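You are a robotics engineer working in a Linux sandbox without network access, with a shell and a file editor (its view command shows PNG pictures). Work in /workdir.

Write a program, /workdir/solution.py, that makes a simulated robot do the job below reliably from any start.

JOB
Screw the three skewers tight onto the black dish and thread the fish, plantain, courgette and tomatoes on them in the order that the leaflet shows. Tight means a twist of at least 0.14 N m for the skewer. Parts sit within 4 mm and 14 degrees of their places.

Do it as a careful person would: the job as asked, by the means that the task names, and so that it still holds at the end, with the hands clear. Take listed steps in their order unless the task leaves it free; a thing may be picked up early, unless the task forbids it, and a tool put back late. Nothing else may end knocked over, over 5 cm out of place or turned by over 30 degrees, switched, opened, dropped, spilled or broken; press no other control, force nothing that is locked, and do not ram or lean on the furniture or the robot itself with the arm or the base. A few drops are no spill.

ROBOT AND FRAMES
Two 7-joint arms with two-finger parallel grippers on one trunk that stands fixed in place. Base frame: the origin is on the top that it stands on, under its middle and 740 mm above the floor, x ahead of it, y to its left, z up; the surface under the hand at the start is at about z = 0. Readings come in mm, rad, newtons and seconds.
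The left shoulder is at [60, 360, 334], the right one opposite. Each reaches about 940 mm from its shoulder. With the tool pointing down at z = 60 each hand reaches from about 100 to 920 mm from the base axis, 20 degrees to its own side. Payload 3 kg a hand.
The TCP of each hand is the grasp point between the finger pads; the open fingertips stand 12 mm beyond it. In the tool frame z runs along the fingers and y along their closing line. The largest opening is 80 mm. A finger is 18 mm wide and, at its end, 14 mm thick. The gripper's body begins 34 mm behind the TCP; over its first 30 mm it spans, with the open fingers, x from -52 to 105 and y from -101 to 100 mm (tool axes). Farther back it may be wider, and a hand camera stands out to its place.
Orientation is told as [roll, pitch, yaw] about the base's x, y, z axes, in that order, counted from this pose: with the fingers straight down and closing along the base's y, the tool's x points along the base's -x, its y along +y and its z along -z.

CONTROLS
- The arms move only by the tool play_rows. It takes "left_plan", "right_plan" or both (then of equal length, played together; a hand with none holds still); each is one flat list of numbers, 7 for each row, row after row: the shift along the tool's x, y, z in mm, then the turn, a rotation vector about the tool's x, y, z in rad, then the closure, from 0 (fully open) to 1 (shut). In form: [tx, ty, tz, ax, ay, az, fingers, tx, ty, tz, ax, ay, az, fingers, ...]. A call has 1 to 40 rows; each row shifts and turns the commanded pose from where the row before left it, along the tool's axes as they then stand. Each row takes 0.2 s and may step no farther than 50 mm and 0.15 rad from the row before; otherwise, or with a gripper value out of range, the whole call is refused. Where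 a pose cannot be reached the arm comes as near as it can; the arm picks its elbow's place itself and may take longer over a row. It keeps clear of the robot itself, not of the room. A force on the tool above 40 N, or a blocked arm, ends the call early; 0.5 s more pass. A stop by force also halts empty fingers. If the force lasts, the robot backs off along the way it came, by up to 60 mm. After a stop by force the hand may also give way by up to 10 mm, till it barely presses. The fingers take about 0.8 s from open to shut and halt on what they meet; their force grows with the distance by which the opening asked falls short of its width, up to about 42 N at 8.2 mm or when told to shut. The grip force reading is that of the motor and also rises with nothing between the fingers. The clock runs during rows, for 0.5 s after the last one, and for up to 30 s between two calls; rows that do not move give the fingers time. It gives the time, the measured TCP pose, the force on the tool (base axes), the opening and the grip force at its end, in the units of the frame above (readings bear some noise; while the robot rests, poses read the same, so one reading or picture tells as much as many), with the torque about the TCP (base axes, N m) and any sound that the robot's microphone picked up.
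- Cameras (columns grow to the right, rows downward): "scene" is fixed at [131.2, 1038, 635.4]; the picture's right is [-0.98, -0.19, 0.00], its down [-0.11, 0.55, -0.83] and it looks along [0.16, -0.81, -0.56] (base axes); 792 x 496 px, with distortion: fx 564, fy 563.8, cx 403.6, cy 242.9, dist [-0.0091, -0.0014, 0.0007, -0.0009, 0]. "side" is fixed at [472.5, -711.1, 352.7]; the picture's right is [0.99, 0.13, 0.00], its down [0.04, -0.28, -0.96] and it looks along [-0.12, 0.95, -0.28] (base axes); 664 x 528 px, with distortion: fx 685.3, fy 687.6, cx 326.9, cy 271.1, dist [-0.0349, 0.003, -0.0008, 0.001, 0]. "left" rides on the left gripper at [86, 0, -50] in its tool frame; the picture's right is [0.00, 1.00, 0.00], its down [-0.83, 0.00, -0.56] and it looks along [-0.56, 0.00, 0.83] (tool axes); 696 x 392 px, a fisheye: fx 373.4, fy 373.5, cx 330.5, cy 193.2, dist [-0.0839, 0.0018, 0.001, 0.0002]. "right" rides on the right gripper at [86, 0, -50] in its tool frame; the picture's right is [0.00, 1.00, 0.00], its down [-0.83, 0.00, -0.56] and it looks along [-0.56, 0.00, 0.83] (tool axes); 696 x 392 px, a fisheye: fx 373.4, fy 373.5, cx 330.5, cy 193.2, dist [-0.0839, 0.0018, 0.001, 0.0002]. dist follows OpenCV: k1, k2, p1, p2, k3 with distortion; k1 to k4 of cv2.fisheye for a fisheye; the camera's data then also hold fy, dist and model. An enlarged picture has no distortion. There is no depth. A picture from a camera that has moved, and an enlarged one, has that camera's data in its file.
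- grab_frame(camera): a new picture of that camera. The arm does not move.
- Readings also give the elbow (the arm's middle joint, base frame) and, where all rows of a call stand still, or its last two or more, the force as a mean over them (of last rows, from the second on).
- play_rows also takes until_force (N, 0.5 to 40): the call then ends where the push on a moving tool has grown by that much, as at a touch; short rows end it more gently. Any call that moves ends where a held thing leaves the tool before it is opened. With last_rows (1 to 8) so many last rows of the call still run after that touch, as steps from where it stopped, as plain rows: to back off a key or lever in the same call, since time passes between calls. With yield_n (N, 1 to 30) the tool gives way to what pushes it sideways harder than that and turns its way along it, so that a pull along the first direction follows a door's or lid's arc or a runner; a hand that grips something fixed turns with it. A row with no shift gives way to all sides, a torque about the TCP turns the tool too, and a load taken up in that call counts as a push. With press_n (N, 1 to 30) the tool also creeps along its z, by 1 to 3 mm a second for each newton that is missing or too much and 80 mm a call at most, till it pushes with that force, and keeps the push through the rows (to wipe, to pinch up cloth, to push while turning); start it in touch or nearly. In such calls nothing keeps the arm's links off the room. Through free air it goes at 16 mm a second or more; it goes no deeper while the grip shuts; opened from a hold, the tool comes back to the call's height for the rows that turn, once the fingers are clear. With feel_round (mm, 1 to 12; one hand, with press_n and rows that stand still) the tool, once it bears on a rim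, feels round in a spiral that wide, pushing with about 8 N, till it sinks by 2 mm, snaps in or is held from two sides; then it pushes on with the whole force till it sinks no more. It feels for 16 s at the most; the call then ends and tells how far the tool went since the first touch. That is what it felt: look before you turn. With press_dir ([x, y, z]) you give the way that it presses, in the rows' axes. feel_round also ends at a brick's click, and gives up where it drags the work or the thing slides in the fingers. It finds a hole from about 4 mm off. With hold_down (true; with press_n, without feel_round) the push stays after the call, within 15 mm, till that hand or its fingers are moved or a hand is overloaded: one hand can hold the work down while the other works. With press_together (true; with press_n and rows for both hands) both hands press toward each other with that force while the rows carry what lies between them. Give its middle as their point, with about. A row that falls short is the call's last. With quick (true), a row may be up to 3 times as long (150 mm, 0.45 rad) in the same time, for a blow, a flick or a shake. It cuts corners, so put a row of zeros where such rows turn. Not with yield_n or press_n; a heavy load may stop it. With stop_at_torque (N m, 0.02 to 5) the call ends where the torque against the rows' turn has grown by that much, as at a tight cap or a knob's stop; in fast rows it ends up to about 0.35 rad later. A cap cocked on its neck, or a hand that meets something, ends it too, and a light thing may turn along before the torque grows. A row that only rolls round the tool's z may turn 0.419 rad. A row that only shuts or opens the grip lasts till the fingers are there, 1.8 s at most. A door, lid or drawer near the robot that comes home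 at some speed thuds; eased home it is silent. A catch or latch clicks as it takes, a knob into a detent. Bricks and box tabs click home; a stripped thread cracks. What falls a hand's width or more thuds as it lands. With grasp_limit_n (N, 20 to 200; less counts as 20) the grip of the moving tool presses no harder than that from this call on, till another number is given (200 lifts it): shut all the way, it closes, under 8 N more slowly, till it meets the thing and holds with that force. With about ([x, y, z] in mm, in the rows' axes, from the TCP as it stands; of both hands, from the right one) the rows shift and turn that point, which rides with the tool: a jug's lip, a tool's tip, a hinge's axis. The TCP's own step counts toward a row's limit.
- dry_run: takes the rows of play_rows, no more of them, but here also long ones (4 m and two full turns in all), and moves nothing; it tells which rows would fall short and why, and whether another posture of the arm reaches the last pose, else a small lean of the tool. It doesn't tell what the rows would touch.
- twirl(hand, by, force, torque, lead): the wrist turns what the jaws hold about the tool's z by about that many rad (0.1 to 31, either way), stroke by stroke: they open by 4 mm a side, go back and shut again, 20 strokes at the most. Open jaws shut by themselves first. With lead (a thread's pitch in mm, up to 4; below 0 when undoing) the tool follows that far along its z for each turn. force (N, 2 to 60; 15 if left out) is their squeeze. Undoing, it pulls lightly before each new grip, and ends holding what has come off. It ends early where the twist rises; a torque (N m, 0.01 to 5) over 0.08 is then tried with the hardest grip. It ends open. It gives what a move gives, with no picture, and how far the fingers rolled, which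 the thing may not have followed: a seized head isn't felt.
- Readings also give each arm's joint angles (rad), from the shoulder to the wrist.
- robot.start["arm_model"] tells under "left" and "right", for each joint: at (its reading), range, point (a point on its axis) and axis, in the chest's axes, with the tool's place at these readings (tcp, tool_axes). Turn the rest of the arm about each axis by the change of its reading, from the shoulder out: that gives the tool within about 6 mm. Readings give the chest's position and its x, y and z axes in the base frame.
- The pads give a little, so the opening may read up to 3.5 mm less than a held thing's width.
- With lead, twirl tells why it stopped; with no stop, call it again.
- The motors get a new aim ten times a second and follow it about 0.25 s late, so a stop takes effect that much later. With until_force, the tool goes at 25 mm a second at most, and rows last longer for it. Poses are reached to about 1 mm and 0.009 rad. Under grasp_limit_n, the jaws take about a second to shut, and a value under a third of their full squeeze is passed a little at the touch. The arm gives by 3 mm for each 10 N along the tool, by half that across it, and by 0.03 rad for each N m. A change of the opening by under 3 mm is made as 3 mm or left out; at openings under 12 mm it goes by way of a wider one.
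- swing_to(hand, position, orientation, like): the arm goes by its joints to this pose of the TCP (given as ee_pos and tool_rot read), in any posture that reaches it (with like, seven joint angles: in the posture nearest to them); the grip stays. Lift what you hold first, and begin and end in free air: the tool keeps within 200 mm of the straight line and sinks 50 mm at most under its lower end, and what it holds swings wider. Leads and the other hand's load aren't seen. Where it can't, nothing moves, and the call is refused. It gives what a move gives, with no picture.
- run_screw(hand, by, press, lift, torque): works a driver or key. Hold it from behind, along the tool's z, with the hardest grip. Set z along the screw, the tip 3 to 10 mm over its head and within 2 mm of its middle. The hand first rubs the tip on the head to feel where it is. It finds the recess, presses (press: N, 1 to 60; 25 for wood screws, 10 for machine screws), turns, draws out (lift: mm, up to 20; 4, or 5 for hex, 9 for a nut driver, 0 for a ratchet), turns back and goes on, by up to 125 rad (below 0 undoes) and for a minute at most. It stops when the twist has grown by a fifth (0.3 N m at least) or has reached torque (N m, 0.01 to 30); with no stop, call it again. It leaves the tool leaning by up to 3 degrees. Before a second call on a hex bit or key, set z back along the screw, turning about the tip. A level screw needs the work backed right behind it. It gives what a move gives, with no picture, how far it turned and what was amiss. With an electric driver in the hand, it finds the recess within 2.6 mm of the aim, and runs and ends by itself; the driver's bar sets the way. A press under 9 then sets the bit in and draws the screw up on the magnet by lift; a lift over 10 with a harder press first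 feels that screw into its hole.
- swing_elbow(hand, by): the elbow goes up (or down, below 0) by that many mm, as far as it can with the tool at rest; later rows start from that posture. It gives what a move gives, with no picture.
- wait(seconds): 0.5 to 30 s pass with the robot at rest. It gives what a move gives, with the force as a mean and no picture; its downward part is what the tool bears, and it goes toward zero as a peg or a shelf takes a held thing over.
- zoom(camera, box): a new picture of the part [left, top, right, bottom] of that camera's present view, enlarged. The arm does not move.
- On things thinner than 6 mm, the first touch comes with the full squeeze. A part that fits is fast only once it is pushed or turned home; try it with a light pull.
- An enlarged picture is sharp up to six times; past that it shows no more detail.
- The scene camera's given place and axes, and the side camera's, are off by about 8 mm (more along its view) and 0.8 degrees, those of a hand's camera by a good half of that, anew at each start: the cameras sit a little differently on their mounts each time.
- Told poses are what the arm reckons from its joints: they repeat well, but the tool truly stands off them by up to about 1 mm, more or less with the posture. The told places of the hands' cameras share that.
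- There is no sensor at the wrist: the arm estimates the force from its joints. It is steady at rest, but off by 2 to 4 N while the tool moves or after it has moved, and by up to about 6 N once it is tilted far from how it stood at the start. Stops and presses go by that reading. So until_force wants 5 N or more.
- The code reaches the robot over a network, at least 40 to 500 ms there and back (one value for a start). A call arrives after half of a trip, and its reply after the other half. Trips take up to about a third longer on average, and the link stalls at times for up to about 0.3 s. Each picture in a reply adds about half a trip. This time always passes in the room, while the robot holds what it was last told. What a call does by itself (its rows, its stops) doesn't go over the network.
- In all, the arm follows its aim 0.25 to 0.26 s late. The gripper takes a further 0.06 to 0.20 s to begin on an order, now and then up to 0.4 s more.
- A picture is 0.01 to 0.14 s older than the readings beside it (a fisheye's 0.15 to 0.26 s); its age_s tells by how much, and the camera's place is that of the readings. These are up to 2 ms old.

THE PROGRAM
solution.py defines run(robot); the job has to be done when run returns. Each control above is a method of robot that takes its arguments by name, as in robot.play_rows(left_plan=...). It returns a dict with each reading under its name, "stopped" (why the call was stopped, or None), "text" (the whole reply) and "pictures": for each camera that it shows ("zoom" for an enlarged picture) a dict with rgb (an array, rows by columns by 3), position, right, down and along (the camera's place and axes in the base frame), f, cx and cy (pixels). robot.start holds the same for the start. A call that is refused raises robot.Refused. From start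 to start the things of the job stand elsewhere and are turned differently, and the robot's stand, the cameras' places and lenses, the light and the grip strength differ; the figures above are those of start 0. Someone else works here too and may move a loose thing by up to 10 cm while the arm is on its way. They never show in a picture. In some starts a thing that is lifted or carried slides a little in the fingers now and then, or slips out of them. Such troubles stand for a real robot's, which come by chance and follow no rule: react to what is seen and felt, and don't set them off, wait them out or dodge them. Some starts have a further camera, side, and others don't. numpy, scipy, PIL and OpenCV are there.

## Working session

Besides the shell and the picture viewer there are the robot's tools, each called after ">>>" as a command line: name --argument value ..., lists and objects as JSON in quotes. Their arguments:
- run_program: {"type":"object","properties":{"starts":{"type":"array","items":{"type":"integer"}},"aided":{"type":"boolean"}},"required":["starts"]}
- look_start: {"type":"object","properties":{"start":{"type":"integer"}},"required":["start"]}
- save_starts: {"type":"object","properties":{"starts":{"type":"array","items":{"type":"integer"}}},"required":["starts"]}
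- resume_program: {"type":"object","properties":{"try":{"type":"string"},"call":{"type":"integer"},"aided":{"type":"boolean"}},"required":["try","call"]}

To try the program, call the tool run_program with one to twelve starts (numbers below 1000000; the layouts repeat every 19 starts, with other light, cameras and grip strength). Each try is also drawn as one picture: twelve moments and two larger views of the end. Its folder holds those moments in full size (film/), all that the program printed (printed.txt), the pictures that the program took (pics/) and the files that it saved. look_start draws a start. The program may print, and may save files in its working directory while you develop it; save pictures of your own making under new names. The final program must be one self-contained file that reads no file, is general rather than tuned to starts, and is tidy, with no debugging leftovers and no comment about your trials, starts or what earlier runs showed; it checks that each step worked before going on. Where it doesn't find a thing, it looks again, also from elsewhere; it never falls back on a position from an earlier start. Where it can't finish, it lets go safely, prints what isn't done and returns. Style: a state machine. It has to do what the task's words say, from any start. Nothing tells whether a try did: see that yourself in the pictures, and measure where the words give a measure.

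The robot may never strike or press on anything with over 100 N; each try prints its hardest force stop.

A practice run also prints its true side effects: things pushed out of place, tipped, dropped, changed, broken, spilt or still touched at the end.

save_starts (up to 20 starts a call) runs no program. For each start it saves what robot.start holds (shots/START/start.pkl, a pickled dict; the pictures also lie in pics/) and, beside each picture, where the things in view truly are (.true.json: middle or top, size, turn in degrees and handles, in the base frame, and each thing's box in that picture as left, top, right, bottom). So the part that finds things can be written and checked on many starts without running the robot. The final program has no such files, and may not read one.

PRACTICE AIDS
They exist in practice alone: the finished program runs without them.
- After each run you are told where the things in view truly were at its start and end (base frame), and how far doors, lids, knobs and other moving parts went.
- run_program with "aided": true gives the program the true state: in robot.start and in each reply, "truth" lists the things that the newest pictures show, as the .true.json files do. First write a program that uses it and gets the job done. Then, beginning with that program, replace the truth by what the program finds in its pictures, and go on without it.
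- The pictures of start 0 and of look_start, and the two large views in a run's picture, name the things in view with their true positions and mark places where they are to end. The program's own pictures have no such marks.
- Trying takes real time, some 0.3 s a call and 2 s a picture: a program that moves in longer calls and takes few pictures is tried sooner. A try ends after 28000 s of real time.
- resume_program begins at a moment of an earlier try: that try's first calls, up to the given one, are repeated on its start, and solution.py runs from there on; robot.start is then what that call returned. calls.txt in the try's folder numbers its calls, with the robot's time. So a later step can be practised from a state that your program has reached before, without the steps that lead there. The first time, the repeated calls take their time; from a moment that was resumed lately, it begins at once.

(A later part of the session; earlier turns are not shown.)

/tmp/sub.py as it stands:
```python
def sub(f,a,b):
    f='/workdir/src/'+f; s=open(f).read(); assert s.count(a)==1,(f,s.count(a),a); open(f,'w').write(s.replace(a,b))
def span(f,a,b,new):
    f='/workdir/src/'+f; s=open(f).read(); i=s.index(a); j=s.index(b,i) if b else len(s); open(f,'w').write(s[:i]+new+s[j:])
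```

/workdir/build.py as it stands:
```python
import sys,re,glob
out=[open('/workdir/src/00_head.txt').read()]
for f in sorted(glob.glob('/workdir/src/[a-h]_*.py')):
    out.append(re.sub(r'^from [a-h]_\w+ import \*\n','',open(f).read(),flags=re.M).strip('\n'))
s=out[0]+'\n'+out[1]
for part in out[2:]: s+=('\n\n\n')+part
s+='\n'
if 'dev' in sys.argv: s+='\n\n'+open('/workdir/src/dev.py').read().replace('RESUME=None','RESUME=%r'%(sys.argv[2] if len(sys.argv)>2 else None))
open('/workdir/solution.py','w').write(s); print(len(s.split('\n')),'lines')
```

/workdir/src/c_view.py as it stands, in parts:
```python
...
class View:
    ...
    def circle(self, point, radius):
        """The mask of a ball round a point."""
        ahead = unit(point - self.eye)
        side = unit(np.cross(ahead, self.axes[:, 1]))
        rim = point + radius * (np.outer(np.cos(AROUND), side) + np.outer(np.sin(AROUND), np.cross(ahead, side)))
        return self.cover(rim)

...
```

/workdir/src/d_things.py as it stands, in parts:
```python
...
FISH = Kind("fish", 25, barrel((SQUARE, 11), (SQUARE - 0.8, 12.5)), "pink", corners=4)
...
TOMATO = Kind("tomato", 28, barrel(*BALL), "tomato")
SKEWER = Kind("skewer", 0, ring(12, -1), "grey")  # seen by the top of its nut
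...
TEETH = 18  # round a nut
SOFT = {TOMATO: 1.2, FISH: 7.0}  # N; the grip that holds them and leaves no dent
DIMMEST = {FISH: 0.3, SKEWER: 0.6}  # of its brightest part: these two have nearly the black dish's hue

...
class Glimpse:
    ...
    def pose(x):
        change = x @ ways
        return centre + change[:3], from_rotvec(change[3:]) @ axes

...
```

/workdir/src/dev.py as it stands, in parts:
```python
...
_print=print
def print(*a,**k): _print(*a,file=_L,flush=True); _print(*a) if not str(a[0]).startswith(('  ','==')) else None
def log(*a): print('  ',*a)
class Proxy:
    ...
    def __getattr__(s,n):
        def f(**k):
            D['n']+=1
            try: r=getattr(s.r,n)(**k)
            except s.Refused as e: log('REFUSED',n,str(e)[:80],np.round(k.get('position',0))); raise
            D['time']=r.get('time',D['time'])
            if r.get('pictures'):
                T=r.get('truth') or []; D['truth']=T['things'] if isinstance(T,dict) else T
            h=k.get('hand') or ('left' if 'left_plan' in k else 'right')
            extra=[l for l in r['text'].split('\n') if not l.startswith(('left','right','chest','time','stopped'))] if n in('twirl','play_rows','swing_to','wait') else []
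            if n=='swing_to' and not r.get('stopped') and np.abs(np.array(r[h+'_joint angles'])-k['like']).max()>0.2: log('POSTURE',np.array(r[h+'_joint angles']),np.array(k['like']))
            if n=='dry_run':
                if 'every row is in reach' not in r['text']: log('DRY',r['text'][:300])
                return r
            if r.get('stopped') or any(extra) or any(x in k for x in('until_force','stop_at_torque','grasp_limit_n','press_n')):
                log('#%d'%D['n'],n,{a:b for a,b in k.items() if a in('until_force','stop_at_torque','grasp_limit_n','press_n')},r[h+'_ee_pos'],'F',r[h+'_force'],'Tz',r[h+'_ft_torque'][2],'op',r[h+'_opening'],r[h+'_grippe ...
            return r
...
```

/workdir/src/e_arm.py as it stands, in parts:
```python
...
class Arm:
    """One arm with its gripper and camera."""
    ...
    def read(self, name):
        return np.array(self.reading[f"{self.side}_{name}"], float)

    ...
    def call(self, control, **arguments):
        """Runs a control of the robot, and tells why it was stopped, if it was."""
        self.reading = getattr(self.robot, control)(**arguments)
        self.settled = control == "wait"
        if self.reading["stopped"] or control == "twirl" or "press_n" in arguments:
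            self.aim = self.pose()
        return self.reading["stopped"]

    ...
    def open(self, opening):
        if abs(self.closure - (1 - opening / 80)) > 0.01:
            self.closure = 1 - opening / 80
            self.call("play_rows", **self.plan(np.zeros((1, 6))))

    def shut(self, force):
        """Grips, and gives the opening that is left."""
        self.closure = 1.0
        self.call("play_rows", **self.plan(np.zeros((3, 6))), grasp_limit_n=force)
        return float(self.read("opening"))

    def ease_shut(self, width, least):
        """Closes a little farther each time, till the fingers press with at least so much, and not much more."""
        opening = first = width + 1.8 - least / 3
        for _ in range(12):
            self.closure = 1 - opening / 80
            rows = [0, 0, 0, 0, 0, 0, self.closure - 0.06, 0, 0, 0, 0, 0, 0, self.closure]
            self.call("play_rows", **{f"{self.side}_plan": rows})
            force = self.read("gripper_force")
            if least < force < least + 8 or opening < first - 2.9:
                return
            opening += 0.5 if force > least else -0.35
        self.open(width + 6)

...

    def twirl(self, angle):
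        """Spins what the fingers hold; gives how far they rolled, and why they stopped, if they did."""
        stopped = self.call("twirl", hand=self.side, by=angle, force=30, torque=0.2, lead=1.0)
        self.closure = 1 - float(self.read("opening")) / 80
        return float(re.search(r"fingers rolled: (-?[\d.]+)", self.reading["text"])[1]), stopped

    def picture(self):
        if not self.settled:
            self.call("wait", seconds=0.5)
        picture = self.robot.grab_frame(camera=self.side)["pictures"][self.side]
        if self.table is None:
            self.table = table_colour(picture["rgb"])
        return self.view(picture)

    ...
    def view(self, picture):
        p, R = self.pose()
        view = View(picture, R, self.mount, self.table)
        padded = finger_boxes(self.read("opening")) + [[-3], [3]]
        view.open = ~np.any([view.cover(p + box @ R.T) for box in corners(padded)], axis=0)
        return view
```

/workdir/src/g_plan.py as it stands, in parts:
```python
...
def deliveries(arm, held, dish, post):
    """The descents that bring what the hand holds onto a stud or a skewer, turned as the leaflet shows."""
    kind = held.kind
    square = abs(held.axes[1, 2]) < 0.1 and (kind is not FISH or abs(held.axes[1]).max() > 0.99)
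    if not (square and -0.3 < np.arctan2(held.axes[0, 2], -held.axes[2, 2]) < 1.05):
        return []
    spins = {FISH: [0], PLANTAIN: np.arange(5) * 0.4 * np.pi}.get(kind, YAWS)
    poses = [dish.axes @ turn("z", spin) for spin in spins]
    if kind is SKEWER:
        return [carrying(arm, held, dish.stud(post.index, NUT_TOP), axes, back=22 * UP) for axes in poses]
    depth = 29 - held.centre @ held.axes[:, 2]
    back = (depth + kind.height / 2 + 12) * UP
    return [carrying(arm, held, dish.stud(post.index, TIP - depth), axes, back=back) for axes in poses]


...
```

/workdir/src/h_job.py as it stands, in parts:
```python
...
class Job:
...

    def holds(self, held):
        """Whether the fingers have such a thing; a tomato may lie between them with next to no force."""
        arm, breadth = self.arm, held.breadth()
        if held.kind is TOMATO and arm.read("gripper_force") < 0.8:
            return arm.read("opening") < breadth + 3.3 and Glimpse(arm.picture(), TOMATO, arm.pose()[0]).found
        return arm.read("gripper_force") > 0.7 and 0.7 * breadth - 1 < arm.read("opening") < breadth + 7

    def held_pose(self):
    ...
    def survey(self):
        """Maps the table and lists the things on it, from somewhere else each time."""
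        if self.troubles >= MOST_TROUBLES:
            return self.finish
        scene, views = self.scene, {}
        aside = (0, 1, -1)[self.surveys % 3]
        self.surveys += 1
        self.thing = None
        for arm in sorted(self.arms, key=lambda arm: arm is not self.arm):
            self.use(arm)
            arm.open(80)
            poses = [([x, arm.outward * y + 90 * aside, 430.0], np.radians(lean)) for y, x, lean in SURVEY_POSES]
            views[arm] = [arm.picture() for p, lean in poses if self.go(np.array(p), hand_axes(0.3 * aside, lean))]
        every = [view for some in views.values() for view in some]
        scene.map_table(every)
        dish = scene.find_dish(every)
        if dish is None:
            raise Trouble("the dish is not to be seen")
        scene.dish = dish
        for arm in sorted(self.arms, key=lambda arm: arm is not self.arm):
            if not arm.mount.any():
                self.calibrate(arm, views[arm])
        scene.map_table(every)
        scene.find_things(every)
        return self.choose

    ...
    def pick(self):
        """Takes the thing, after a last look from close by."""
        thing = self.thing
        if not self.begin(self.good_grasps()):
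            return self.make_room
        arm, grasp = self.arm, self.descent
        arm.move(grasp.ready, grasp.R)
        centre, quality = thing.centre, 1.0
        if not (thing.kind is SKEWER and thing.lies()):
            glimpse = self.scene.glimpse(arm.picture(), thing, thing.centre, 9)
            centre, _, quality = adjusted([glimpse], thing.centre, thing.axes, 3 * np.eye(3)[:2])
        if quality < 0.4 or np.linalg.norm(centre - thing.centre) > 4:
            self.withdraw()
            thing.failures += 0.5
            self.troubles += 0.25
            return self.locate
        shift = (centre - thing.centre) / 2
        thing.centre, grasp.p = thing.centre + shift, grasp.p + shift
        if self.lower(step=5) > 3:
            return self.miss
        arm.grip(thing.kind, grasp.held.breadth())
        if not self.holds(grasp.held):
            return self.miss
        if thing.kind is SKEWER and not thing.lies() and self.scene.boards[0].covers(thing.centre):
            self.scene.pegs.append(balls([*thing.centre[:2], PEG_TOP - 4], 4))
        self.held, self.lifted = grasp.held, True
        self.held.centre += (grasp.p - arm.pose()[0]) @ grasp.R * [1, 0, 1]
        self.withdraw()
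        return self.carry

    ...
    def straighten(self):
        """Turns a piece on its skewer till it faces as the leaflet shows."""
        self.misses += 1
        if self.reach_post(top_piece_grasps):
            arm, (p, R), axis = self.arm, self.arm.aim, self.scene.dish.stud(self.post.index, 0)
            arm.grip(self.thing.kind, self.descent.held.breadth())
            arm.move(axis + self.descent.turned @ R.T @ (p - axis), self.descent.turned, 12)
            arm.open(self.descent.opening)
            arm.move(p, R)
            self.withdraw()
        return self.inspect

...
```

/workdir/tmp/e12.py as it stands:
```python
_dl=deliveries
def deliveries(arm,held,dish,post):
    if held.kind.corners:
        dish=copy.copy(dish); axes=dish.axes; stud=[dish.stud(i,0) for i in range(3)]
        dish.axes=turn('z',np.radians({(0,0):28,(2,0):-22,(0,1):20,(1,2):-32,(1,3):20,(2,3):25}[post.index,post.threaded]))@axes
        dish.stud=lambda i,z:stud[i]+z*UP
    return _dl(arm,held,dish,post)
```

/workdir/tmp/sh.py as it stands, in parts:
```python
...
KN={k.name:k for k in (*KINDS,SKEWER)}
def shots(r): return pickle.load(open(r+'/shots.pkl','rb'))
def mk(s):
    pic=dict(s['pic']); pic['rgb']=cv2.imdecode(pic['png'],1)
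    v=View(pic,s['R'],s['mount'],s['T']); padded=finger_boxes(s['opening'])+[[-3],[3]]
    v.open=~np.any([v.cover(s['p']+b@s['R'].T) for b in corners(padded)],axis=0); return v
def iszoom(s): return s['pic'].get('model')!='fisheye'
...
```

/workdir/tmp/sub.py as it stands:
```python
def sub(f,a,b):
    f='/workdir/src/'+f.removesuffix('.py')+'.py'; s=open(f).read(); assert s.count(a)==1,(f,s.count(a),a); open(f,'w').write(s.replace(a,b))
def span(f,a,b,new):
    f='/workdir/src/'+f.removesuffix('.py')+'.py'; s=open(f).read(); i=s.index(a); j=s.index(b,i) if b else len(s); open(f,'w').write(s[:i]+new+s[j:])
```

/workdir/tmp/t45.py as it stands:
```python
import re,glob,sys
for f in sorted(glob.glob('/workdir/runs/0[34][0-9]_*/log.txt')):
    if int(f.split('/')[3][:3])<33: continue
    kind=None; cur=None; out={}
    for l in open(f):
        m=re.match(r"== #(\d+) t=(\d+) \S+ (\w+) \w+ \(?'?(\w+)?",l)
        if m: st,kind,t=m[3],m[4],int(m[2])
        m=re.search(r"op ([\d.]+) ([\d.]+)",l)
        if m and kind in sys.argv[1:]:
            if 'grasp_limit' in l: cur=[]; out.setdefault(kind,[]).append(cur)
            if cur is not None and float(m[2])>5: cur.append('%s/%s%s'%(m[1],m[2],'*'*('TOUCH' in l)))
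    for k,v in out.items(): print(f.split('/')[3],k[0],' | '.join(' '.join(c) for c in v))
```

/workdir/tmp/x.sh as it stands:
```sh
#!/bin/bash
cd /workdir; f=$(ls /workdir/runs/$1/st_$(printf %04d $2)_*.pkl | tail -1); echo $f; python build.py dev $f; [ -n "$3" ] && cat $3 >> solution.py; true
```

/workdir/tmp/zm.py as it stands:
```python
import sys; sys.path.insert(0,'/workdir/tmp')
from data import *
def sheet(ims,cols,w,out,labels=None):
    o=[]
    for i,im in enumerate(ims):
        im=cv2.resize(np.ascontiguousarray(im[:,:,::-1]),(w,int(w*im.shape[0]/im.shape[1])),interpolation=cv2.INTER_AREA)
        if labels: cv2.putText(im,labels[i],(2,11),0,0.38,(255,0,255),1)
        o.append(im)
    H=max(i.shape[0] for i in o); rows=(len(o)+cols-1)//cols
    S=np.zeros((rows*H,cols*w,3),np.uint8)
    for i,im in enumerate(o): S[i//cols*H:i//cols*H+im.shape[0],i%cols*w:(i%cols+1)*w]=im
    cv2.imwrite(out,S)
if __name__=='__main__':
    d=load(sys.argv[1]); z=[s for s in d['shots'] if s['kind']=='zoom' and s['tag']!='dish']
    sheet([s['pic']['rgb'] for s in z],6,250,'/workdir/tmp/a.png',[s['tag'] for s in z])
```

```bash
cd /workdir && tmp/f 049_start48 319 1200 | grep -v "fit \|resting\| pick \|TRUTH\|^ inspect\|choose\|align\|carry\|locate\|depth\|'uf'" | cut -c1-130
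```

```text
 descent right [193 238 17] yaw 95 lean -15 roll -0 [1.6, 0 , 5.8], [-0.26, -0 , -0.97]
 #337 {'lim': 20} [192.7, 237.1, 15.8] op 39.8 20.1 
 descent right [309 -97 134] yaw -149 lean -15 roll -0 [1.2, 0 , 5.2], [-0.26, -0 , -0.97]
== #347 t=721 thread right 'plantain', [193, 237, 11], 0
== #354 t=733 inspect right 'plantain', [193, 237, 11], 0
 askew 27 dish -6 err [-0.8 -0.7 0 ] tilt 0 yaw -50.0
== #358 t=734 straighten right 'plantain', [193, 237, 11], 0
 descent right [308 -98 52] yaw 114 lean 40 roll -8 [0, 0, 0], [0.64, -0.14, -0.76]
 #366 {'lim': 20} [310.0, -97.2, 50.4] op 38.7 20.9 
== #371 t=762 inspect right 'plantain', [193, 237, 11], 0
 askew 8 dish -6 err [-0.2 -2.5 0 ] tilt 0 yaw -70.0
 descent right [341 119 31] yaw 12 lean 0 roll 0 [-0, -0, 6], [0, -0, -1]
 eased 7 33.6 31.01 32.0 7.2
 descent right [456 -112 134] yaw -28 lean 0 roll -0 [-0.1, -0 , 5.8], [0, -0, -1]
== #408 t=804 thread right 'fish', [342, 120, 25], 2
== #414 t=816 inspect right 'fish', [342, 120, 25], 2
 askew -23 dish -6 err [-1.8 -0.2 0 ] tilt 0 yaw -30.0
== #418 t=817 straighten right 'fish', [342, 120, 25], 2
 descent right [462 -115 57] yaw -36 lean 75 roll 0 [0, 0, 7], [0.97, 0 , -0.26]
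 #434 {} [462.1, -114.9, 57.3] op 28.1 20.4 stopped in row 2 right hand: the held thing left the tool; the commanded pose is now t
 eased 12 35.2 31.65 32.0 0.1
== #442 t=857 inspect right 'fish', [342, 120, 25], 2
 askew -15 dish -6 err [-2.4 0.1 0 ] tilt 0 yaw -22.0
== #446 t=858 straighten right 'fish', [342, 120, 25], 2
 descent right [456 -110 56] yaw -21 lean 40 roll 8 [0, 0, 0], [0.64, 0.14, -0.76]
 eased 10 36.4 32.69 32.6 0.9
== #468 t=893 inspect right 'fish', [342, 120, 25], 2
 askew -1 dish -6 err [-2.1 -0.7 0 ] tilt 0 yaw -9.0
 askew -4 dish -6 err [-2.1 -0.7 0 ] tilt 0 yaw -9.0
 descent right [267 65 31] yaw 21 lean 0 roll 0 [-0, 0, 6], [0, -0, -1]
 #506 {} [265.9, 64.4, 30.4] op 28.1 27.6 stopped in row 2 right hand: the held thing left the tool; the commanded pose is now the
 eased 10 33.6 29.96 28.1 27.6
 descent right [309 -95 134] yaw 14 lean 0 roll -0 [-0.6, 0 , 5.9], [0, -0, -1]
== #516 t=952 thread right 'fish', [266, 65, 25], 0
== #522 t=964 inspect right 'fish', [266, 65, 25], 0
 askew 20 dish -6 err [1.5 -0.6 0 ] tilt 0 yaw 14.0
== #526 t=965 straighten right 'fish', [266, 65, 25], 0
 descent right [309 -96 76] yaw 107 lean 75 roll 0 [0, 0, 0], [0.97, 0 , -0.26]
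 eased 10 34.1 30.39 32.0 6.5
== #548 t=1001 inspect right 'fish', [266, 65, 25], 0
 askew 1 dish -6 err [0.4 -0.7 0 ] tilt 0 yaw -7.0
 descent right [366 -534 16] yaw -105 lean 0 roll 0 [-0, -0, 2], [0, -0, -1]
 eased 5 31.7 31.68 31.9 1.5
 descent right [384 -104 134] yaw 39 lean 0 roll -0 [0.3, -0 , 1.9], [0, -0, -1]
== #583 t=1049 thread right 'tomato', [366, -534, 14], 1
 slide 0.0 grip 31.9 1.2 err [-0.9 -0.4 0.2] tilt 0 yaw 12.0
 slide 0.1 grip 31.9 1.5 err [-0.4 -0.1 -0.2] tilt 0 yaw 12.0
== #595 t=1065 inspect right 'tomato', [366, -534, 14], 1
 descent right [468 -493 15] yaw -14 lean -0 roll 0 [0, 0, 6], [-0, 0, -1]
 #616 {'lim': 20} [467.8, -493.1, 14.4] op 41.1 18.8 
 descent right [456 -111 134] yaw 39 lean -0 roll 0 [0.1, 0 , 5.9], [-0, 0, -1]
== #626 t=1100 thread right 'courgette', [468, -493, 9], 2
== #632 t=1111 inspect right 'courgette', [468, -493, 9], 2
 descent right [524 -265 15] yaw 30 lean -0 roll 0 [0, -0, 6], [-0, -0, -1]
 #653 {'lim': 20} [524.2, -264.9, 14.6] op 41.0 17.9 
 descent right [310 -95 134] yaw 54 lean -0 roll -0 [0.5, -0 , 6.1], [-0, -0, -1]
== #663 t=1144 thread right 'courgette', [524, -265, 9], 0
== #670 t=1154 inspect right 'courgette', [524, -265, 9], 0
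 descent right [502 -327 16] yaw -1 lean -0 roll 0 [0, -0, 2], [-0, -0, -1]
 eased 3 31.7 32.42 32.8 1.6
 descent right [456 -111 134] yaw 39 lean -0 roll -0 [-0.3, -0 , 2 ], [-0, -0, -1]
== #703 t=1193 thread right 'tomato', [502, -327, 14], 2
 slide 0.5 grip 32.8 2.0 err [-0.7 -0.7 -0 ] tilt 0 yaw -153.0
 slide 0.5 grip 32.6 1.3 err [-0.9 -0.6 -0 ] tilt 3 yaw -153.0
== #713 t=1207 inspect right 'tomato', [502, -327, 14], 2
 descent left [431 271 17] yaw -89 lean 0 roll -0 [-0, -0, 6], [0, -0, -1]
 #734 {'lim': 20} [431.9, 271.3, 16.8] op 40.0 20.0 
 descent left [383 -103 134] yaw -143 lean 0 roll -0 [0.4, -0 , 6.3], [0, -0, -1]
== #744 t=1246 thread left 'plantain', [432, 272, 11], 1
== #750 t=1257 inspect left 'plantain', [432, 272, 11], 1
 askew -34 dish -6 err [-0.5 0.6 0 ] tilt 0 yaw 178.0
== #754 t=1258 straighten left 'plantain', [432, 272, 11], 1
 descent left [384 -97 101] yaw 77 lean 50 roll 0 [0, 0, 7], [0.77, 0 , -0.64]
 #762 {'lim': 20} [383.7, -97.3, 100.1] op 39.3 20.2 
== #767 t=1283 inspect left 'plantain', [432, 272, 11], 1
 askew -17 dish -6 err [-0.8 0.3 0 ] tilt 0 yaw -168.0
== #771 t=1284 straighten left 'plantain', [432, 272, 11], 1
 descent left [383 -97 101] yaw 77 lean 50 roll 0 [0, 0, 7], [0.77, 0 , -0.64]
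 #778 {'lim': 20} [383.9, -96.4, 100.2] op 37.4 20.4 
== #783 t=1305 inspect left 'plantain', [432, 272, 11], 1
 askew -4 dish -6 err [-0.8 0.5 0 ] tilt 0 yaw -155.0
 descent left [432 181 28] yaw -54 lean 0 roll 0 [-0, -0, 3], [0, 0, -1]
 #812 {} [432.2, 181.1, 27.9] op 29.1 24.9 stopped in row 2 left hand: the held thing left the tool; the commanded pose is now the
 eased 12 33.6 30.11 30.9 3.3
 descent left [382 -103 134] yaw 104 lean 0 roll 0 [-0 , -0 , 3.3], [0, 0, -1]
== #829 t=1362 thread left 'fish', [432, 181, 25], 1
== #835 t=1374 inspect left 'fish', [432, 181, 25], 1
 askew 23 dish -6 err [-0.7 0.7 0 ] tilt 0 yaw 17.0
 askew 23 dish -6 err [-0.7 0.7 0 ] tilt 0 yaw 17.0
== #843 t=1378 straighten left 'fish', [432, 181, 25], 1
 descent left [382 -102 122] yaw 99 lean 75 roll 0 [0, 0, 0], [0.97, 0 , -0.26]
 eased 10 35.4 31.72 31.7 1.5
== #865 t=1416 inspect left 'fish', [432, 181, 25], 1
 askew -1 dish -6 err [-0.9 -0 0 ] tilt 0 yaw -7.0
 descent left [254 314 20] yaw -10 lean 30 roll 0 [-4.5, 0 , 7.8], [0.5 , 0 , -0.87]
 #886 {'lim': 20} [254.2, 313.6, 19.9] op 39.5 20.3 
 descent left [455 -110 134] yaw 46 lean 30 roll 0 [-4 , 0 , 8.6], [0.5 , 0 , -0.87]
== #896 t=1451 thread left 'plantain', [253, 313, 11], 2
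== #903 t=1465 inspect left 'plantain', [253, 313, 11], 2
 askew 23 dish -6 err [-1.8 0.3 0 ] tilt 0 yaw -54.0
== #907 t=1466 straighten left 'plantain', [253, 313, 11], 2
 descent left [455 -110 122] yaw 69 lean 50 roll 0 [0, 0, 0], [0.77, 0 , -0.64]
 #915 {'lim': 20} [456.1, -110.3, 121.7] op 38.7 20.2 
== #920 t=1488 inspect left 'plantain', [253, 313, 11], 2
 askew 6 dish -6 err [-1.8 0 0 ] tilt 0 yaw -72.0
 descent right [187 -404 20] yaw -6 lean 48 roll 0 [0 , -0 , 9.5], [0.74, 0 , -0.67]
== #942 t=1515 miss right 'tomato', [180, -403, 14], 0
pick: the fingers did not get the tomato
 descent right [183 -403 24] yaw 13 lean 51 roll -0 [-5 , -0 , 9.5], [0.78, 0 , -0.63]
 eased 1 31.7 33.08 33.0 1.4
== #965 t=1544 recover right 'tomato', [179, -404, 14], 0
== #968 t=1547 inspect right 'tomato', [179, -404, 14], 0
inspect: the tomato is not on its post
== #983 t=1560 survey right 'tomato', [179, -404, 14], 0
 POSTURE [-0.79 -0.01 0.32 1.82 -0.13 2.06 -0.2 ] [-0.48 -0.01 0 1.82 -0.13 2.06 -0.19]
 ['toma', 183, -403]
 descent right [189 -402 20] yaw 0 lean 48 roll 0 [0 , -0 , 9.5], [0.74, 0 , -0.67]
 eased 8 31.7 30.67 31.1 2.4
 descent right [307 -90 134] yaw 114 lean 48 roll 0 [0.2, -0 , 9.9], [0.74, 0 , -0.67]
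== #1044 t=1641 thread right 'tomato', [181, -403, 14], 0
 slide -2.6 grip 31.2 2.7 err [-0.5 1.3 -0.1] tilt 12 yaw 2.0
 slide -4.6 grip 31.3 3.6 err [-1.4 2.8 -8.6] tilt 2 yaw 1.0
 #1053 {} [306.6, -89.4, 176.7] op 46.3 0.0 heard: thud
== #1055 t=1653 inspect right 'tomato', [181, -403, 14], 0
inspect: the tomato is not on its post
== #1067 t=1662 survey right 'tomato', [181, -403, 14], 0
 POSTURE [-0.21 -0.01 -0.26 1.82 -0.13 2.06 -0.19] [-0.48 -0.01 0 1.82 -0.13 2.06 -0.19]
 ['toma', 407, -265]
 descent right [409 -264 16] yaw 91 lean 0 roll -0 [-0, 0, 2], [-0, -0, -1]
 eased 3 31.7 32.42 32.4 1.8
 descent right [308 -97 134] yaw 40 lean -0 roll -0 [-0.5, 0 , 1.8], [-0, -0, -1]
== #1122 t=1739 thread right 'tomato', [408, -264, 14], 0
 slide 0.4 grip 32.5 1.4 err [-0.4 -0.2 -0.1] tilt 0 yaw -21.0
 slide 0.4 grip 32.2 0.7 err [-1 -0.7 0.2] tilt 3 yaw -22.0
== #1132 t=1753 inspect right 'tomato', [408, -264, 14], 0
== #1136 t=1754 finish right 
== #1137 t=1759 report right 
```

```bash
cd /workdir && cat > tmp/e13.py <<'E'
def _grip(s,kind,width):
    def row(*os):
        s.closure=1-os[-1]/80
        st=s.call('play_rows',**{s.side+'_plan':[x for o in os for x in (0,0,0,0,0,0,1-o/80)]}); return '%.1f/%.0f%s'%(s.read('opening'),s.read('gripper_force'),'!' if st else '')
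    for x in (34,33.5,33,32.5,32,31.5,31):
        out=[]
        for w in (5,5,5,9,9,16,16):
            row(x+w); out.append(row(x))
        out.append(row(x,x,x,x,x))
        _print(x,*out)
    row(45); raise SystemExit
Arm.grip=_grip
E
tmp/x.sh 045_start48 371 tmp/e13.py
```

```text
/workdir/runs/045_start48/st_0371_pick.pkl
2141 lines
```

>>> resume_program --try "045_start48" --call 371

```text
start 48: the program ran to its end; ended at 895 s after 113 calls; force stops 0; side effects: none; picture: runs/050_start48/film.png
truly, at the start (base frame, mm): skewer dish middle [395.0, -107.0, 15.0], turned -5.0 degrees; plantain slice middle [433.0, 270.0, 11.0], turned -128.0 degrees; fish chunk middle [267.0, 65.0, 25.0], turned 20.0 degrees; courgette slice middle [384.0, -233.0, 9.0], turned -13.0 degrees; cherry tomato middle [180.0, -404.0, 14.0], turned -114.0 degrees; courgette slice middle [469.0, -494.0, 9.0], turned 125.0 degrees; cherry tomato middle [503.0, -328.0, 14.0], turned 168.0 degrees; plantain slice middle [254.0, 312.0, 11.0], turned -109.0 degrees; fish chunk middle [433.0, 179.0, 25.0], turned -146.0 degrees; fish chunk middle [343.0, 120.0, 25.0], turned 11.0 degrees; courgette slice middle [525.0, -266.0, 9.0], turned -112.0 degrees; cherry tomato middle [367.0, -535.0, 14.0], turned -133.0 degrees; plantain slice middle [193.0, 238.0, 11.0], turned -166.0 degrees; skewer middle [241.0, -455.0, 85.0], turned -90.0 degrees; skewer middle [316.0, -456.0, 85.0], turned -90.0 degrees; skewer middle [391.0, -456.0, 85.0], turned -90.0 degrees
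truly, at the end (base frame, mm): skewer dish middle [395.0, -105.0, 15.0], turned -5.0 degrees; plantain slice middle [433.0, 270.0, 11.0], turned -128.0 degrees; fish chunk middle [267.0, 65.0, 25.0], turned 20.0 degrees; courgette slice middle [383.0, -103.0, 45.0], turned -27.0 degrees; cherry tomato middle [180.0, -404.0, 14.0], turned -114.0 degrees; courgette slice middle [469.0, -494.0, 9.0], turned 125.0 degrees; cherry tomato middle [503.0, -328.0, 14.0], turned 168.0 degrees; plantain slice middle [254.0, 312.0, 11.0], turned -109.0 degrees; fish chunk middle [433.0, 179.0, 25.0], turned -146.0 degrees; fish chunk middle [343.0, 121.0, 25.0], turned 11.0 degrees; courgette slice middle [525.0, -266.0, 9.0], turned -112.0 degrees; cherry tomato middle [367.0, -535.0, 14.0], turned -133.0 degrees; plantain slice middle [308.0, -97.0, 47.0], turned 61.0 degrees; skewer middle [457.0, -111.0, 91.0], turned -125.0 degrees; skewer middle [308.0, -97.0, 91.0], turned -39.0 degrees; skewer middle [383.0, -104.0, 91.0], turned -19.0 degrees
34 34.1/1 34.1/0 34.1/0 34.1/0 34.1/0 34.1/0 34.1/0 34.1/0
33.5 33.5/1 33.8/1 34.1/1 32.1/7 33.5/1 33.8/2 35.8/0 33.3/2
33 32.4/6 32.4/5 32.4/6 33.1/2 32.4/6 33.4/2 34.5/0 34.5/0
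32.5 33.1/2 32.9/3 30.3/27 32.6/0 32.6/0 32.6/0 32.6/0 32.6/0
32 31.6/0 31.6/0 31.6/0 31.6/0 31.6/0 31.6/0 31.9/0 31.9/0
31.5 31.9/0 31.9/0 31.9/0 31.9/0 31.9/0 32.9/0 32.0/0 32.0/0
31 31.1/0 31.1/0 31.2/0 31.5/0 31.5/0 32.4/0 32.4/0 32.4/0
```

```bash
cd /workdir && cat > solution.py <<'E'
import numpy as np
def run(robot):
    def row(*os):
        r=robot.play_rows(left_plan=[float(x) for o in os for x in (0,0,0,0,0,0,1-o/80)]); return r['left_opening']
    def wait(): return robot.wait(seconds=0.5)['left_opening']
    row(33)
    for step in (3,3.2,4,5,6,9,16):
        ups=[];downs=[];late=0
        for i in range(14):
            s=wait(); a=row(s+step); b=wait(); ups.append(b-s-step); late+=abs(a-b)>0.15
            a=row(b-step); c=wait(); downs.append(c-b+step); late+=abs(a-c)>0.15
            if abs(c-33)>5: row(50); row(33)
        print(step,'up',*np.round(ups,1)); print(step,'down',*np.round(downs,1),'late',late)
    for step in (0.5,1,1.4,1.7,2,2.5):
        o=[]
        for i in range(5):
            row(45); s=wait(); row(s-step); o.append(wait()-s); row(60)
        print(step,*np.round(o,1))
E
```

```text
(no output)
```

>>> run_program --starts '[0]' --aided true

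```text
start 0: the program ran to its end; ended at 752 s after 641 calls; force stops 0; side effects: none; picture: runs/051_start0/film.png
truly, at the start (base frame, mm): skewer dish middle [351.0, 189.0, 15.0], turned -87.0 degrees; plantain slice middle [210.0, 182.0, 11.0], turned -20.0 degrees; fish chunk middle [332.0, 566.0, 25.0], turned -36.0 degrees; courgette slice middle [547.0, -142.0, 9.0], turned 56.0 degrees; cherry tomato middle [177.0, -16.0, 14.0], turned -35.0 degrees; courgette slice middle [250.0, -138.0, 9.0], turned 88.0 degrees; cherry tomato middle [476.0, 126.0, 14.0], turned -15.0 degrees; plantain slice middle [180.0, 246.0, 11.0], turned 16.0 degrees; fish chunk middle [225.0, 442.0, 25.0], turned -53.0 degrees; fish chunk middle [210.0, 583.0, 25.0], turned -78.0 degrees; courgette slice middle [516.0, 60.0, 9.0], turned 60.0 degrees; cherry tomato middle [455.0, 185.0, 14.0], turned 117.0 degrees; plantain slice middle [388.0, 398.0, 23.0], turned -11.0 degrees; skewer middle [321.0, -184.0, 85.0], turned -85.0 degrees; skewer middle [396.0, -178.0, 85.0], turned -85.0 degrees; skewer middle [471.0, -172.0, 85.0], turned -85.0 degrees
truly, at the end (base frame, mm): skewer dish middle [351.0, 189.0, 15.0], turned -87.0 degrees; plantain slice middle [210.0, 182.0, 11.0], turned -20.0 degrees; fish chunk middle [332.0, 566.0, 25.0], turned -36.0 degrees; courgette slice middle [547.0, -142.0, 9.0], turned 56.0 degrees; cherry tomato middle [177.0, -16.0, 14.0], turned -35.0 degrees; courgette slice middle [250.0, -138.0, 9.0], turned 88.0 degrees; cherry tomato middle [476.0, 126.0, 14.0], turned -15.0 degrees; plantain slice middle [180.0, 246.0, 11.0], turned 16.0 degrees; fish chunk middle [225.0, 442.0, 25.0], turned -53.0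 degrees; fish chunk middle [210.0, 583.0, 25.0], turned -78.0 degrees; courgette slice middle [516.0, 60.0, 9.0], turned 60.0 degrees; cherry tomato middle [455.0, 185.0, 14.0], turned 117.0 degrees; plantain slice middle [388.0, 398.0, 23.0], turned -11.0 degrees; skewer middle [321.0, -184.0, 85.0], turned -85.0 degrees; skewer middle [396.0, -178.0, 85.0], turned -85.0 degrees; skewer middle [471.0, -172.0, 85.0], turned -85.0 degrees
3 up 0.1 0.1 0.1 0.1 0.1 0.1 0.1 0.1 0.1 0.1 0.1 0.1 0.1 0.1
3 down -0.1 -0.1 -0.1 -0.1 -0.1 -0.1 -0.1 -0.1 -0.1 -0.1 -0.1 -0.1 -0.1 -0.1 late 0
3.2 up -0.1 -0.1 -0.1 -0.1 -0.1 -0.1 -0.1 -0.1 -0.1 -0.1 -0.1 -0.1 -0.1 -0.1
3.2 down 0.1 0.1 0.1 0.1 0.1 0.1 0.1 0.1 0.1 0.1 0.1 0.1 0.1 0.1 late 0
4 up 0.0 0.0 0.0 0.0 0.0 0.0 0.0 0.0 0.0 0.0 0.0 0.0 0.0 0.0
4 down 0.0 0.0 0.0 0.0 0.0 0.0 0.0 0.0 0.0 0.0 0.0 0.0 0.0 0.0 late 0
5 up 0.2 0.2 0.2 0.2 0.2 0.2 0.2 0.2 0.2 0.2 0.2 0.2 0.2 0.2
5 down -0.2 -0.2 -0.2 -0.2 -0.2 -0.2 -0.2 -0.2 -0.2 -0.2 -0.2 -0.2 -0.2 -0.2 late 0
6 up 0.0 0.0 0.0 0.0 0.0 0.0 0.0 0.0 0.0 0.0 0.0 0.0 0.0 0.0
6 down 0.0 0.0 0.0 0.0 0.0 0.0 0.0 0.0 0.0 0.0 0.0 0.0 0.0 0.0 late 0
9 up 0.2 0.2 0.2 0.2 0.2 0.2 0.2 0.2 0.2 0.2 0.2 0.2 0.2 0.2
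9 down -0.2 -0.2 -0.2 -0.2 -0.2 -0.2 -0.2 -0.2 -0.2 -0.2 -0.2 -0.2 -0.2 -0.2 late 0
16 up 0.2 0.2 0.2 0.2 0.2 0.2 0.2 0.2 0.2 0.2 0.2 0.2 0.2 0.2
16 down -0.2 -0.2 -0.2 -0.2 -0.2 -0.2 -0.2 -0.2 -0.2 -0.2 -0.2 -0.2 -0.2 -0.2 late 0
0.5 0.0 0.0 0.0 0.0 0.0
1 0.0 0.0 0.0 0.0 0.0
1.4 0.0 0.0 0.0 0.0 0.0
1.7 0.0 0.0 0.0 0.0 0.0
2 -2.9 -2.9 -2.9 -2.9 -2.9
2.5 -2.9 -2.9 -2.9 -2.9 -2.9
```

```bash
cd /workdir && cat > tmp/e13.py <<'E'
def _grip(s,kind,width):
    def row(*os):
        s.closure=1-os[-1]/80
        st=s.call('play_rows',**{s.side+'_plan':[x for o in os for x in (0,0,0,0,0,0,1-o/80)]},grasp_limit_n=200); return '%.1f/%.0f%s'%(s.read('opening'),s.read('gripper_force'),'!' if st else '')
    for x in (34,33.5,33,32.5,32,31.7,31.4,32.5,33.5):
        out=[]
        for w in (4,4,5,5,9,9,16,16):
            row(x+w); out.append(row(x))
        out.append(row(x+4.8,x)); out.append(row(x+4.8,x)); out.append(row(x,x,x,x,x))
        _print(x,*out)
    row(45); raise SystemExit
Arm.grip=_grip
E
tmp/x.sh 045_start48 371 tmp/e13.py
```

```text
/workdir/runs/045_start48/st_0371_pick.pkl
2141 lines
```

>>> resume_program --try "045_start48" --call 371 --aided true

```text
start 48: the program ran to its end; ended at 968 s after 179 calls; force stops 0; side effects: none; picture: runs/052_start48/film.png
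truly, at the start (base frame, mm): skewer dish middle [395.0, -107.0, 15.0], turned -5.0 degrees; plantain slice middle [433.0, 270.0, 11.0], turned -128.0 degrees; fish chunk middle [267.0, 65.0, 25.0], turned 20.0 degrees; courgette slice middle [384.0, -233.0, 9.0], turned -13.0 degrees; cherry tomato middle [180.0, -404.0, 14.0], turned -114.0 degrees; courgette slice middle [469.0, -494.0, 9.0], turned 125.0 degrees; cherry tomato middle [503.0, -328.0, 14.0], turned 168.0 degrees; plantain slice middle [254.0, 312.0, 11.0], turned -109.0 degrees; fish chunk middle [433.0, 179.0, 25.0], turned -146.0 degrees; fish chunk middle [343.0, 120.0, 25.0], turned 11.0 degrees; courgette slice middle [525.0, -266.0, 9.0], turned -112.0 degrees; cherry tomato middle [367.0, -535.0, 14.0], turned -133.0 degrees; plantain slice middle [193.0, 238.0, 11.0], turned -166.0 degrees; skewer middle [241.0, -455.0, 85.0], turned -90.0 degrees; skewer middle [316.0, -456.0, 85.0], turned -90.0 degrees; skewer middle [391.0, -456.0, 85.0], turned -90.0 degrees
truly, at the end (base frame, mm): skewer dish middle [395.0, -105.0, 15.0], turned -5.0 degrees; plantain slice middle [433.0, 270.0, 11.0], turned -128.0 degrees; fish chunk middle [267.0, 65.0, 25.0], turned 20.0 degrees; courgette slice middle [383.0, -103.0, 45.0], turned -27.0 degrees; cherry tomato middle [180.0, -404.0, 14.0], turned -114.0 degrees; courgette slice middle [469.0, -494.0, 9.0], turned 125.0 degrees; cherry tomato middle [503.0, -328.0, 14.0], turned 168.0 degrees; plantain slice middle [254.0, 312.0, 11.0], turned -109.0 degrees; fish chunk middle [433.0, 179.0, 25.0], turned -146.0 degrees; fish chunk middle [343.0, 120.0, 25.0], turned 10.0 degrees; courgette slice middle [525.0, -266.0, 9.0], turned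 -112.0 degrees; cherry tomato middle [367.0, -535.0, 14.0], turned -133.0 degrees; plantain slice middle [308.0, -97.0, 47.0], turned 61.0 degrees; skewer middle [457.0, -111.0, 91.0], turned -125.0 degrees; skewer middle [308.0, -97.0, 91.0], turned -39.0 degrees; skewer middle [383.0, -104.0, 91.0], turned -19.0 degrees
34 34.1/2 34.1/0 34.1/0 34.1/0 34.1/0 34.1/0 34.1/0 34.1/0 34.1/0 34.1/0 34.1/0
33.5 33.5/1 33.8/1 34.1/0 32.5/5 33.7/1 34.1/1 32.5/5 33.7/0 34.1/1 32.5/5 32.5/5
33 33.1/2 32.4/6 32.4/6 32.4/5 32.4/6 32.4/5 32.4/6 32.4/6 32.2/6 32.2/6 32.2/6
32.5 33.1/2 32.9/3 32.1/0 32.1/0 32.1/0 32.1/0 32.1/0 32.1/0 32.1/0 32.1/0 32.1/0
32 32.1/0 32.1/0 32.1/0 32.1/0 32.1/0 32.1/0 32.1/0 32.1/0 32.1/0 32.1/0 32.1/0
31.7 32.1/0 32.1/0 32.1/0 32.1/0 32.1/0 32.1/0 32.1/0 32.1/0 32.1/0 32.1/0 32.1/0
31.4 31.2/0 31.2/0 31.2/0 31.2/0 31.2/0 31.2/0 31.2/0 31.2/0 31.2/0 31.2/0 31.2/0
32.5 32.2/0 32.2/0 32.2/0 32.2/0 32.2/0 32.2/0 32.2/0 32.2/0 32.2/0 32.2/0 32.2/0
33.5 33.1/0 33.1/0 33.1/0 33.1/0 33.1/0 33.1/0 33.1/0 33.1/0 33.1/0 33.1/0 33.1/0
```

```bash
cd /workdir && python - <<'E'
import glob,re,collections
C=collections.Counter()
for f in sorted(glob.glob('runs/0[2-9]*/log.txt')):
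    L=open(f).read().split('\n== ')
    for b in L:
        m=re.match(r"#(\d+) .* thread \w+ \('(\w+)'",b)
        if not m: continue
        d=[float(x) for x in re.findall(r'depth (-?[\d.]+)',b)]
        if not d: continue
        C[m[2]]+=1
        s=[float(x) for x in re.findall(r'slide (-?[\d.]+)',b)]
        if d[0]<5 or 'thread:' in b or 'thud' in b or d[-1]<35: print(f[5:-8],m[1],m[2],d,s,'thud' in b,re.findall('thread: .*',b))
print(C)
E
python tmp/t45.py fish 2>&1 | tail -5 | cut -c1-600
```

```text
029_start21 515 fish [8.3] [] False []
031_start21 342 courgette [11.4, 44.3] [] True []
031_start3 591 courgette [7.4] [] False []
031_start3 627 tomato [11.6, 23.6] [-1.3, -1.4] False []
033_start24 469 courgette [11.6] [] False []
033_start24 550 fish [11.1, 12.2] [] False []
033_start24 629 courgette [11.0, 11.0] [] True []
033_start25 482 fish [10.8, 27.6] [] True []
038_start39 346 courgette [11.6, 44.5] [] True []
038_start39 384 fish [11.4, 12.2] [] True []
038_start39 788 plantain [11.8, 30.6] [] False []
038_start40 335 courgette [11.6, 44.9] [] True []
038_start40 799 tomato [10.7, 26.7] [-1.1, -0.9] False []
038_start41 390 courgette [10.9, 42.4] [] True []
038_start41 676 courgette [8.5, 24.8] [] False []
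041_start43 354 courgette [10.7, 44.2] [] True []
041_start43 523 courgette [11.1, 16.0] [] False []
041_start44 310 plantain [10.9, 23.8] [] True []
041_start44 348 courgette [10.9, 32.7] [] False []
041_start45 316 fish [10.0, 15.7] [] True []
041_start46 394 fish [7.8] [] False []
041_start46 664 courgette [10.4, 15.3] [] False []
041_start46 703 plantain [11.3, 17.9] [] False []
041_start47 386 plantain [6.2] [] True []
041_start47 572 fish [11.4, 22.4] [] False []
041_start47 801 tomato [-3.1, 0.2, 10.5, 14.6] [-0.6, -1.3] False []
041_start47 903 courgette [10.6, 32.3] [] False []
045_start48 309 courgette [11.1, 43.5] [] True []
045_start48 347 plantain [9.2, 10.7] [] False []
045_start48 389 fish [11.0, 32.6] [] True []
045_start48 568 courgette [11.5, 17.2] [] False []
045_start48 847 tomato [10.6, 22.9] [-1.9, -1.6] False []
045_start51 410 fish [9.7] [] False []
045_start51 665 courgette [10.2, 22.8] [] False []
045_start51 736 plantain [10.4] [] False []
045_start51 857 plantain [9.6, 21.1] [] False []
045_start61 477 courgette [10.7, 34.7] [] False []
045_start64 335 fish [9.3, 14.4] [] False []
045_start64 555 courgette [7.8] [] True []
045_start64 591 courgette [11.1, 33.3] [] False []
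045_start64 677 tomato [10.3, 15.8] [0.1, 0.0] False []
045_start64 723 fish [7.2] [] False []
045_start64 823 plantain [10.0, 16.1] [] False []
049_start48 663 courgette [10.5] [] False []
049_start48 1044 tomato [6.7] [-2.6, -4.6] True []
Counter({'courgette': 49, 'fish': 48, 'plantain': 46, 'tomato': 46})
044_start46 f 30.8/19.4 30.8/19.2 | 31.0/19.2 31.0/18.8 31.0/18.4
045_start48 f 30.0/20.5 29.1/17.9 28.1/17.6 | 29.5/18.7 | 30.9/18.5 30.9/18.8 30.9/19.3 | 31.2/20.2 31.2/19.7 31.1/19.9
045_start51 f 31.2/17.3 31.5/17.8 | 31.2/17.8 31.2/18.0 | 31.8/18.3 31.8/18.1 | 32.5/15.9 | 31.2/16.9 31.2/17.3 31.0/16.8 | 31.8/18.4 31.8/17.9 31.8/18.4
045_start61 f 31.3/18.2 31.2/17.2 31.2/17.4 | 31.7/18.1 31.7/18.1 | 31.7/18.7 31.7/18.4 31.7/18.6 | 31.3/17.2 31.2/17.7 31.2/17.7
045_start64 f 31.0/17.0 31.0/17.3 30.5/15.7 | 30.7/16.5 30.7/15.9 30.7/16.6 | 31.2/16.4 31.2/16.6
```

```bash
cd /workdir/tmp && export OMP_NUM_THREADS=1 && cat > t61.py <<'E'
from sh import *
import os,collections
res=collections.defaultdict(list)
for r in sorted(glob.glob('/workdir/runs/*')):
    if not 38<=int(os.path.basename(r)[:3])<=49 or not os.path.exists(r+'/shots.pkl'): continue
    try: S=shots(r)
    except Exception as e: continue
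    for i,s in enumerate(S):
        if iszoom(s): continue
        pos=s['held'] and s['kind'] in('fish','tomato') and s['state'] in('align','carry','thread')
        if not pos and (s['state'] not in('locate','survey') or i%4): continue
        v=mk(s)
        for k in([KN[s['kind']]] if pos else (FISH,TOMATO)):
            c=s['p']+s['R']@(s['held'][0] if pos else [0,0,5])
            m=v.masks['flesh' if k is FISH else 'tomato'][v.circle(c,17)].mean(); m2=v.masks[k.seed][v.circle(c,17)].mean()
            res[k.name,bool(pos)].append((m,m2))
    del S
for k,r in res.items():
    r=np.sort(r,axis=0); print(k,len(r),(r[:8] if k[1] else r[::-1][:80:8]).T)
E
python t61.py
```

```text
('fish', False) 307 [[0.89 0.63 0.62 0.55 0.31 0.24 0.21 0.17 0.14 0.12]
 [0.31 0.08 0.05 0.05 0.04 0.04 0.04 0.04 0.03 0.03]]
('tomato', False) 307 [[0.16 0.11 0.04 0.03 0.02 0.01 0.01 0.   0.   0.  ]
 [0.16 0.11 0.04 0.03 0.02 0.01 0.01 0.   0.   0.  ]]
('fish', True) 80 [[0.15 0.16 0.42 0.42 0.42 0.42 0.47 0.48]
 [0.13 0.13 0.33 0.35 0.39 0.4  0.4  0.4 ]]
('tomato', True) 175 [[0.   0.   0.   0.01 0.01 0.01 0.03 0.73]
 [0.   0.   0.   0.01 0.01 0.01 0.03 0.73]]
```

```bash
cd /workdir/tmp && export OMP_NUM_THREADS=1 && cat > ed5.py <<'E'
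from sub import *
sub('d_things','''SOFT = {TOMATO: 1.2, FISH: 7.0}  # N; the grip that holds them and leaves no dent
''','''SOFT = (FISH, TOMATO)  # the jaws' least firm grip, of 20 N, would dent these
''')
span('e_arm','    def ease_shut','    def twirl','''    def ease_shut(self, width):
        """Closes a little farther each time, till the fingers just press; a large step would squeeze with 20 N."""
        opening = width + 1.4
        for _ in range(12):
            self.closure = 1 - opening / 80
            rows = [0, 0, 0, 0, 0, 0, self.closure - 0.06, 0, 0, 0, 0, 0, 0, self.closure]
            self.call("play_rows", **{f"{self.side}_plan": rows}, grasp_limit_n=200)
            force = self.read("gripper_force")
            if 1.2 < force < 9 or opening < width - 1.5:
                return
            opening += 0.5 if force > 9 else -0.35
        self.open(width + 6)

    def grip(self, held):
        """Shuts the fingers on a thing, no harder than its kind bears."""
        if held.kind in SOFT:
            self.ease_shut(held.breadth())
        else:
            self.shut(200 if held.kind is SKEWER else 20)

''')
sub('h_job','arm.grip(thing.kind, grasp.held.breadth())','arm.grip(grasp.held)')
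sub('h_job','arm.grip(self.thing.kind, self.descent.held.breadth())','arm.grip(self.descent.held)')
span('h_job','    def holds(self','        return arm.read("gripper_force") > 0.7','''    def holds(self, held):
        """Whether the fingers have such a thing; a soft one may lie between them with next to no force."""
        arm, breadth = self.arm, held.breadth()
        if held.kind in SOFT and arm.read("gripper_force") < 0.8 and arm.read("opening") < breadth + 3.3:
            view, (p, R) = arm.picture(), arm.pose()
            return view.masks[held.kind.seed][view.circle(p + R @ held.centre, 17)].mean() > 0.08
''')
sub('g_plan','''    if not (square and -0.3''','''    secure = kind is not TOMATO or held.centre[2] < 7
    if not (square and secure and -0.3''')
sub('dev','''if r.get('stopped') or any(extra) or any(x in k for x in('until_force','stop_at_torque','grasp_limit_n','press_n')):''','''if r.get('stopped') or any(extra) or any(x in k for x in('until_force','stop_at_torque','grasp_limit_n','press_n')) and len(k.get(h+'_plan',[]))!=14:''')
E
python ed5.py; cd ..; tmp/x.sh 045_start48 319 tmp/e12.py
```

```text
/workdir/runs/045_start48/st_0319_locate.pkl
2143 lines
```

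>>> resume_program --try "045_start48" --call 319 --aided true

```text
start 48: the program ran to its end; ended at 1550 s after 656 calls; force stops 0; side effects: none; picture: runs/053_start48/film.png
truly, at the start (base frame, mm): skewer dish middle [395.0, -107.0, 15.0], turned -5.0 degrees; plantain slice middle [433.0, 270.0, 11.0], turned -128.0 degrees; fish chunk middle [267.0, 65.0, 25.0], turned 20.0 degrees; courgette slice middle [384.0, -233.0, 9.0], turned -13.0 degrees; cherry tomato middle [180.0, -404.0, 14.0], turned -114.0 degrees; courgette slice middle [469.0, -494.0, 9.0], turned 125.0 degrees; cherry tomato middle [503.0, -328.0, 14.0], turned 168.0 degrees; plantain slice middle [254.0, 312.0, 11.0], turned -109.0 degrees; fish chunk middle [433.0, 179.0, 25.0], turned -146.0 degrees; fish chunk middle [343.0, 120.0, 25.0], turned 11.0 degrees; courgette slice middle [525.0, -266.0, 9.0], turned -112.0 degrees; cherry tomato middle [367.0, -535.0, 14.0], turned -133.0 degrees; plantain slice middle [193.0, 238.0, 11.0], turned -166.0 degrees; skewer middle [241.0, -455.0, 85.0], turned -90.0 degrees; skewer middle [316.0, -456.0, 85.0], turned -90.0 degrees; skewer middle [391.0, -456.0, 85.0], turned -90.0 degrees
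truly, at the end (base frame, mm): skewer dish middle [396.0, -105.0, 15.0], turned -6.0 degrees; plantain slice middle [383.0, -103.0, 92.0], turned -155.0 degrees; fish chunk middle [310.0, -96.0, 70.0], turned -9.0 degrees; courgette slice middle [383.0, -103.0, 45.0], turned -27.0 degrees; cherry tomato middle [310.0, -96.0, 113.0], turned -38.0 degrees; courgette slice middle [459.0, -110.0, 70.0], turned -176.0 degrees; cherry tomato middle [458.0, -110.0, 92.0], turned -164.0 degrees; plantain slice middle [458.0, -111.0, 117.0], turned -80.0 degrees; fish chunk middle [383.0, -103.0, 115.0], turned -8.0 degrees; courgette slice middle [310.0, -96.0, 91.0], turned -102.0 degrees; cherry tomato middle [383.0, -104.0, 67.0], turned 17.0 degrees; plantain slice middle [310.0, -96.0, 47.0], turned -156.0 degrees; skewer middle [458.0, -111.0, 91.0], turned -125.0 degrees; skewer middle [309.0, -96.0, 91.0], turned -39.0 degrees; skewer middle [384.0, -103.0, 91.0], turned -19.0 degrees; press lever middle [361.0, 1000.0, 41.0], turned -90.0 degrees
pick: the fingers did not get the tomato
```

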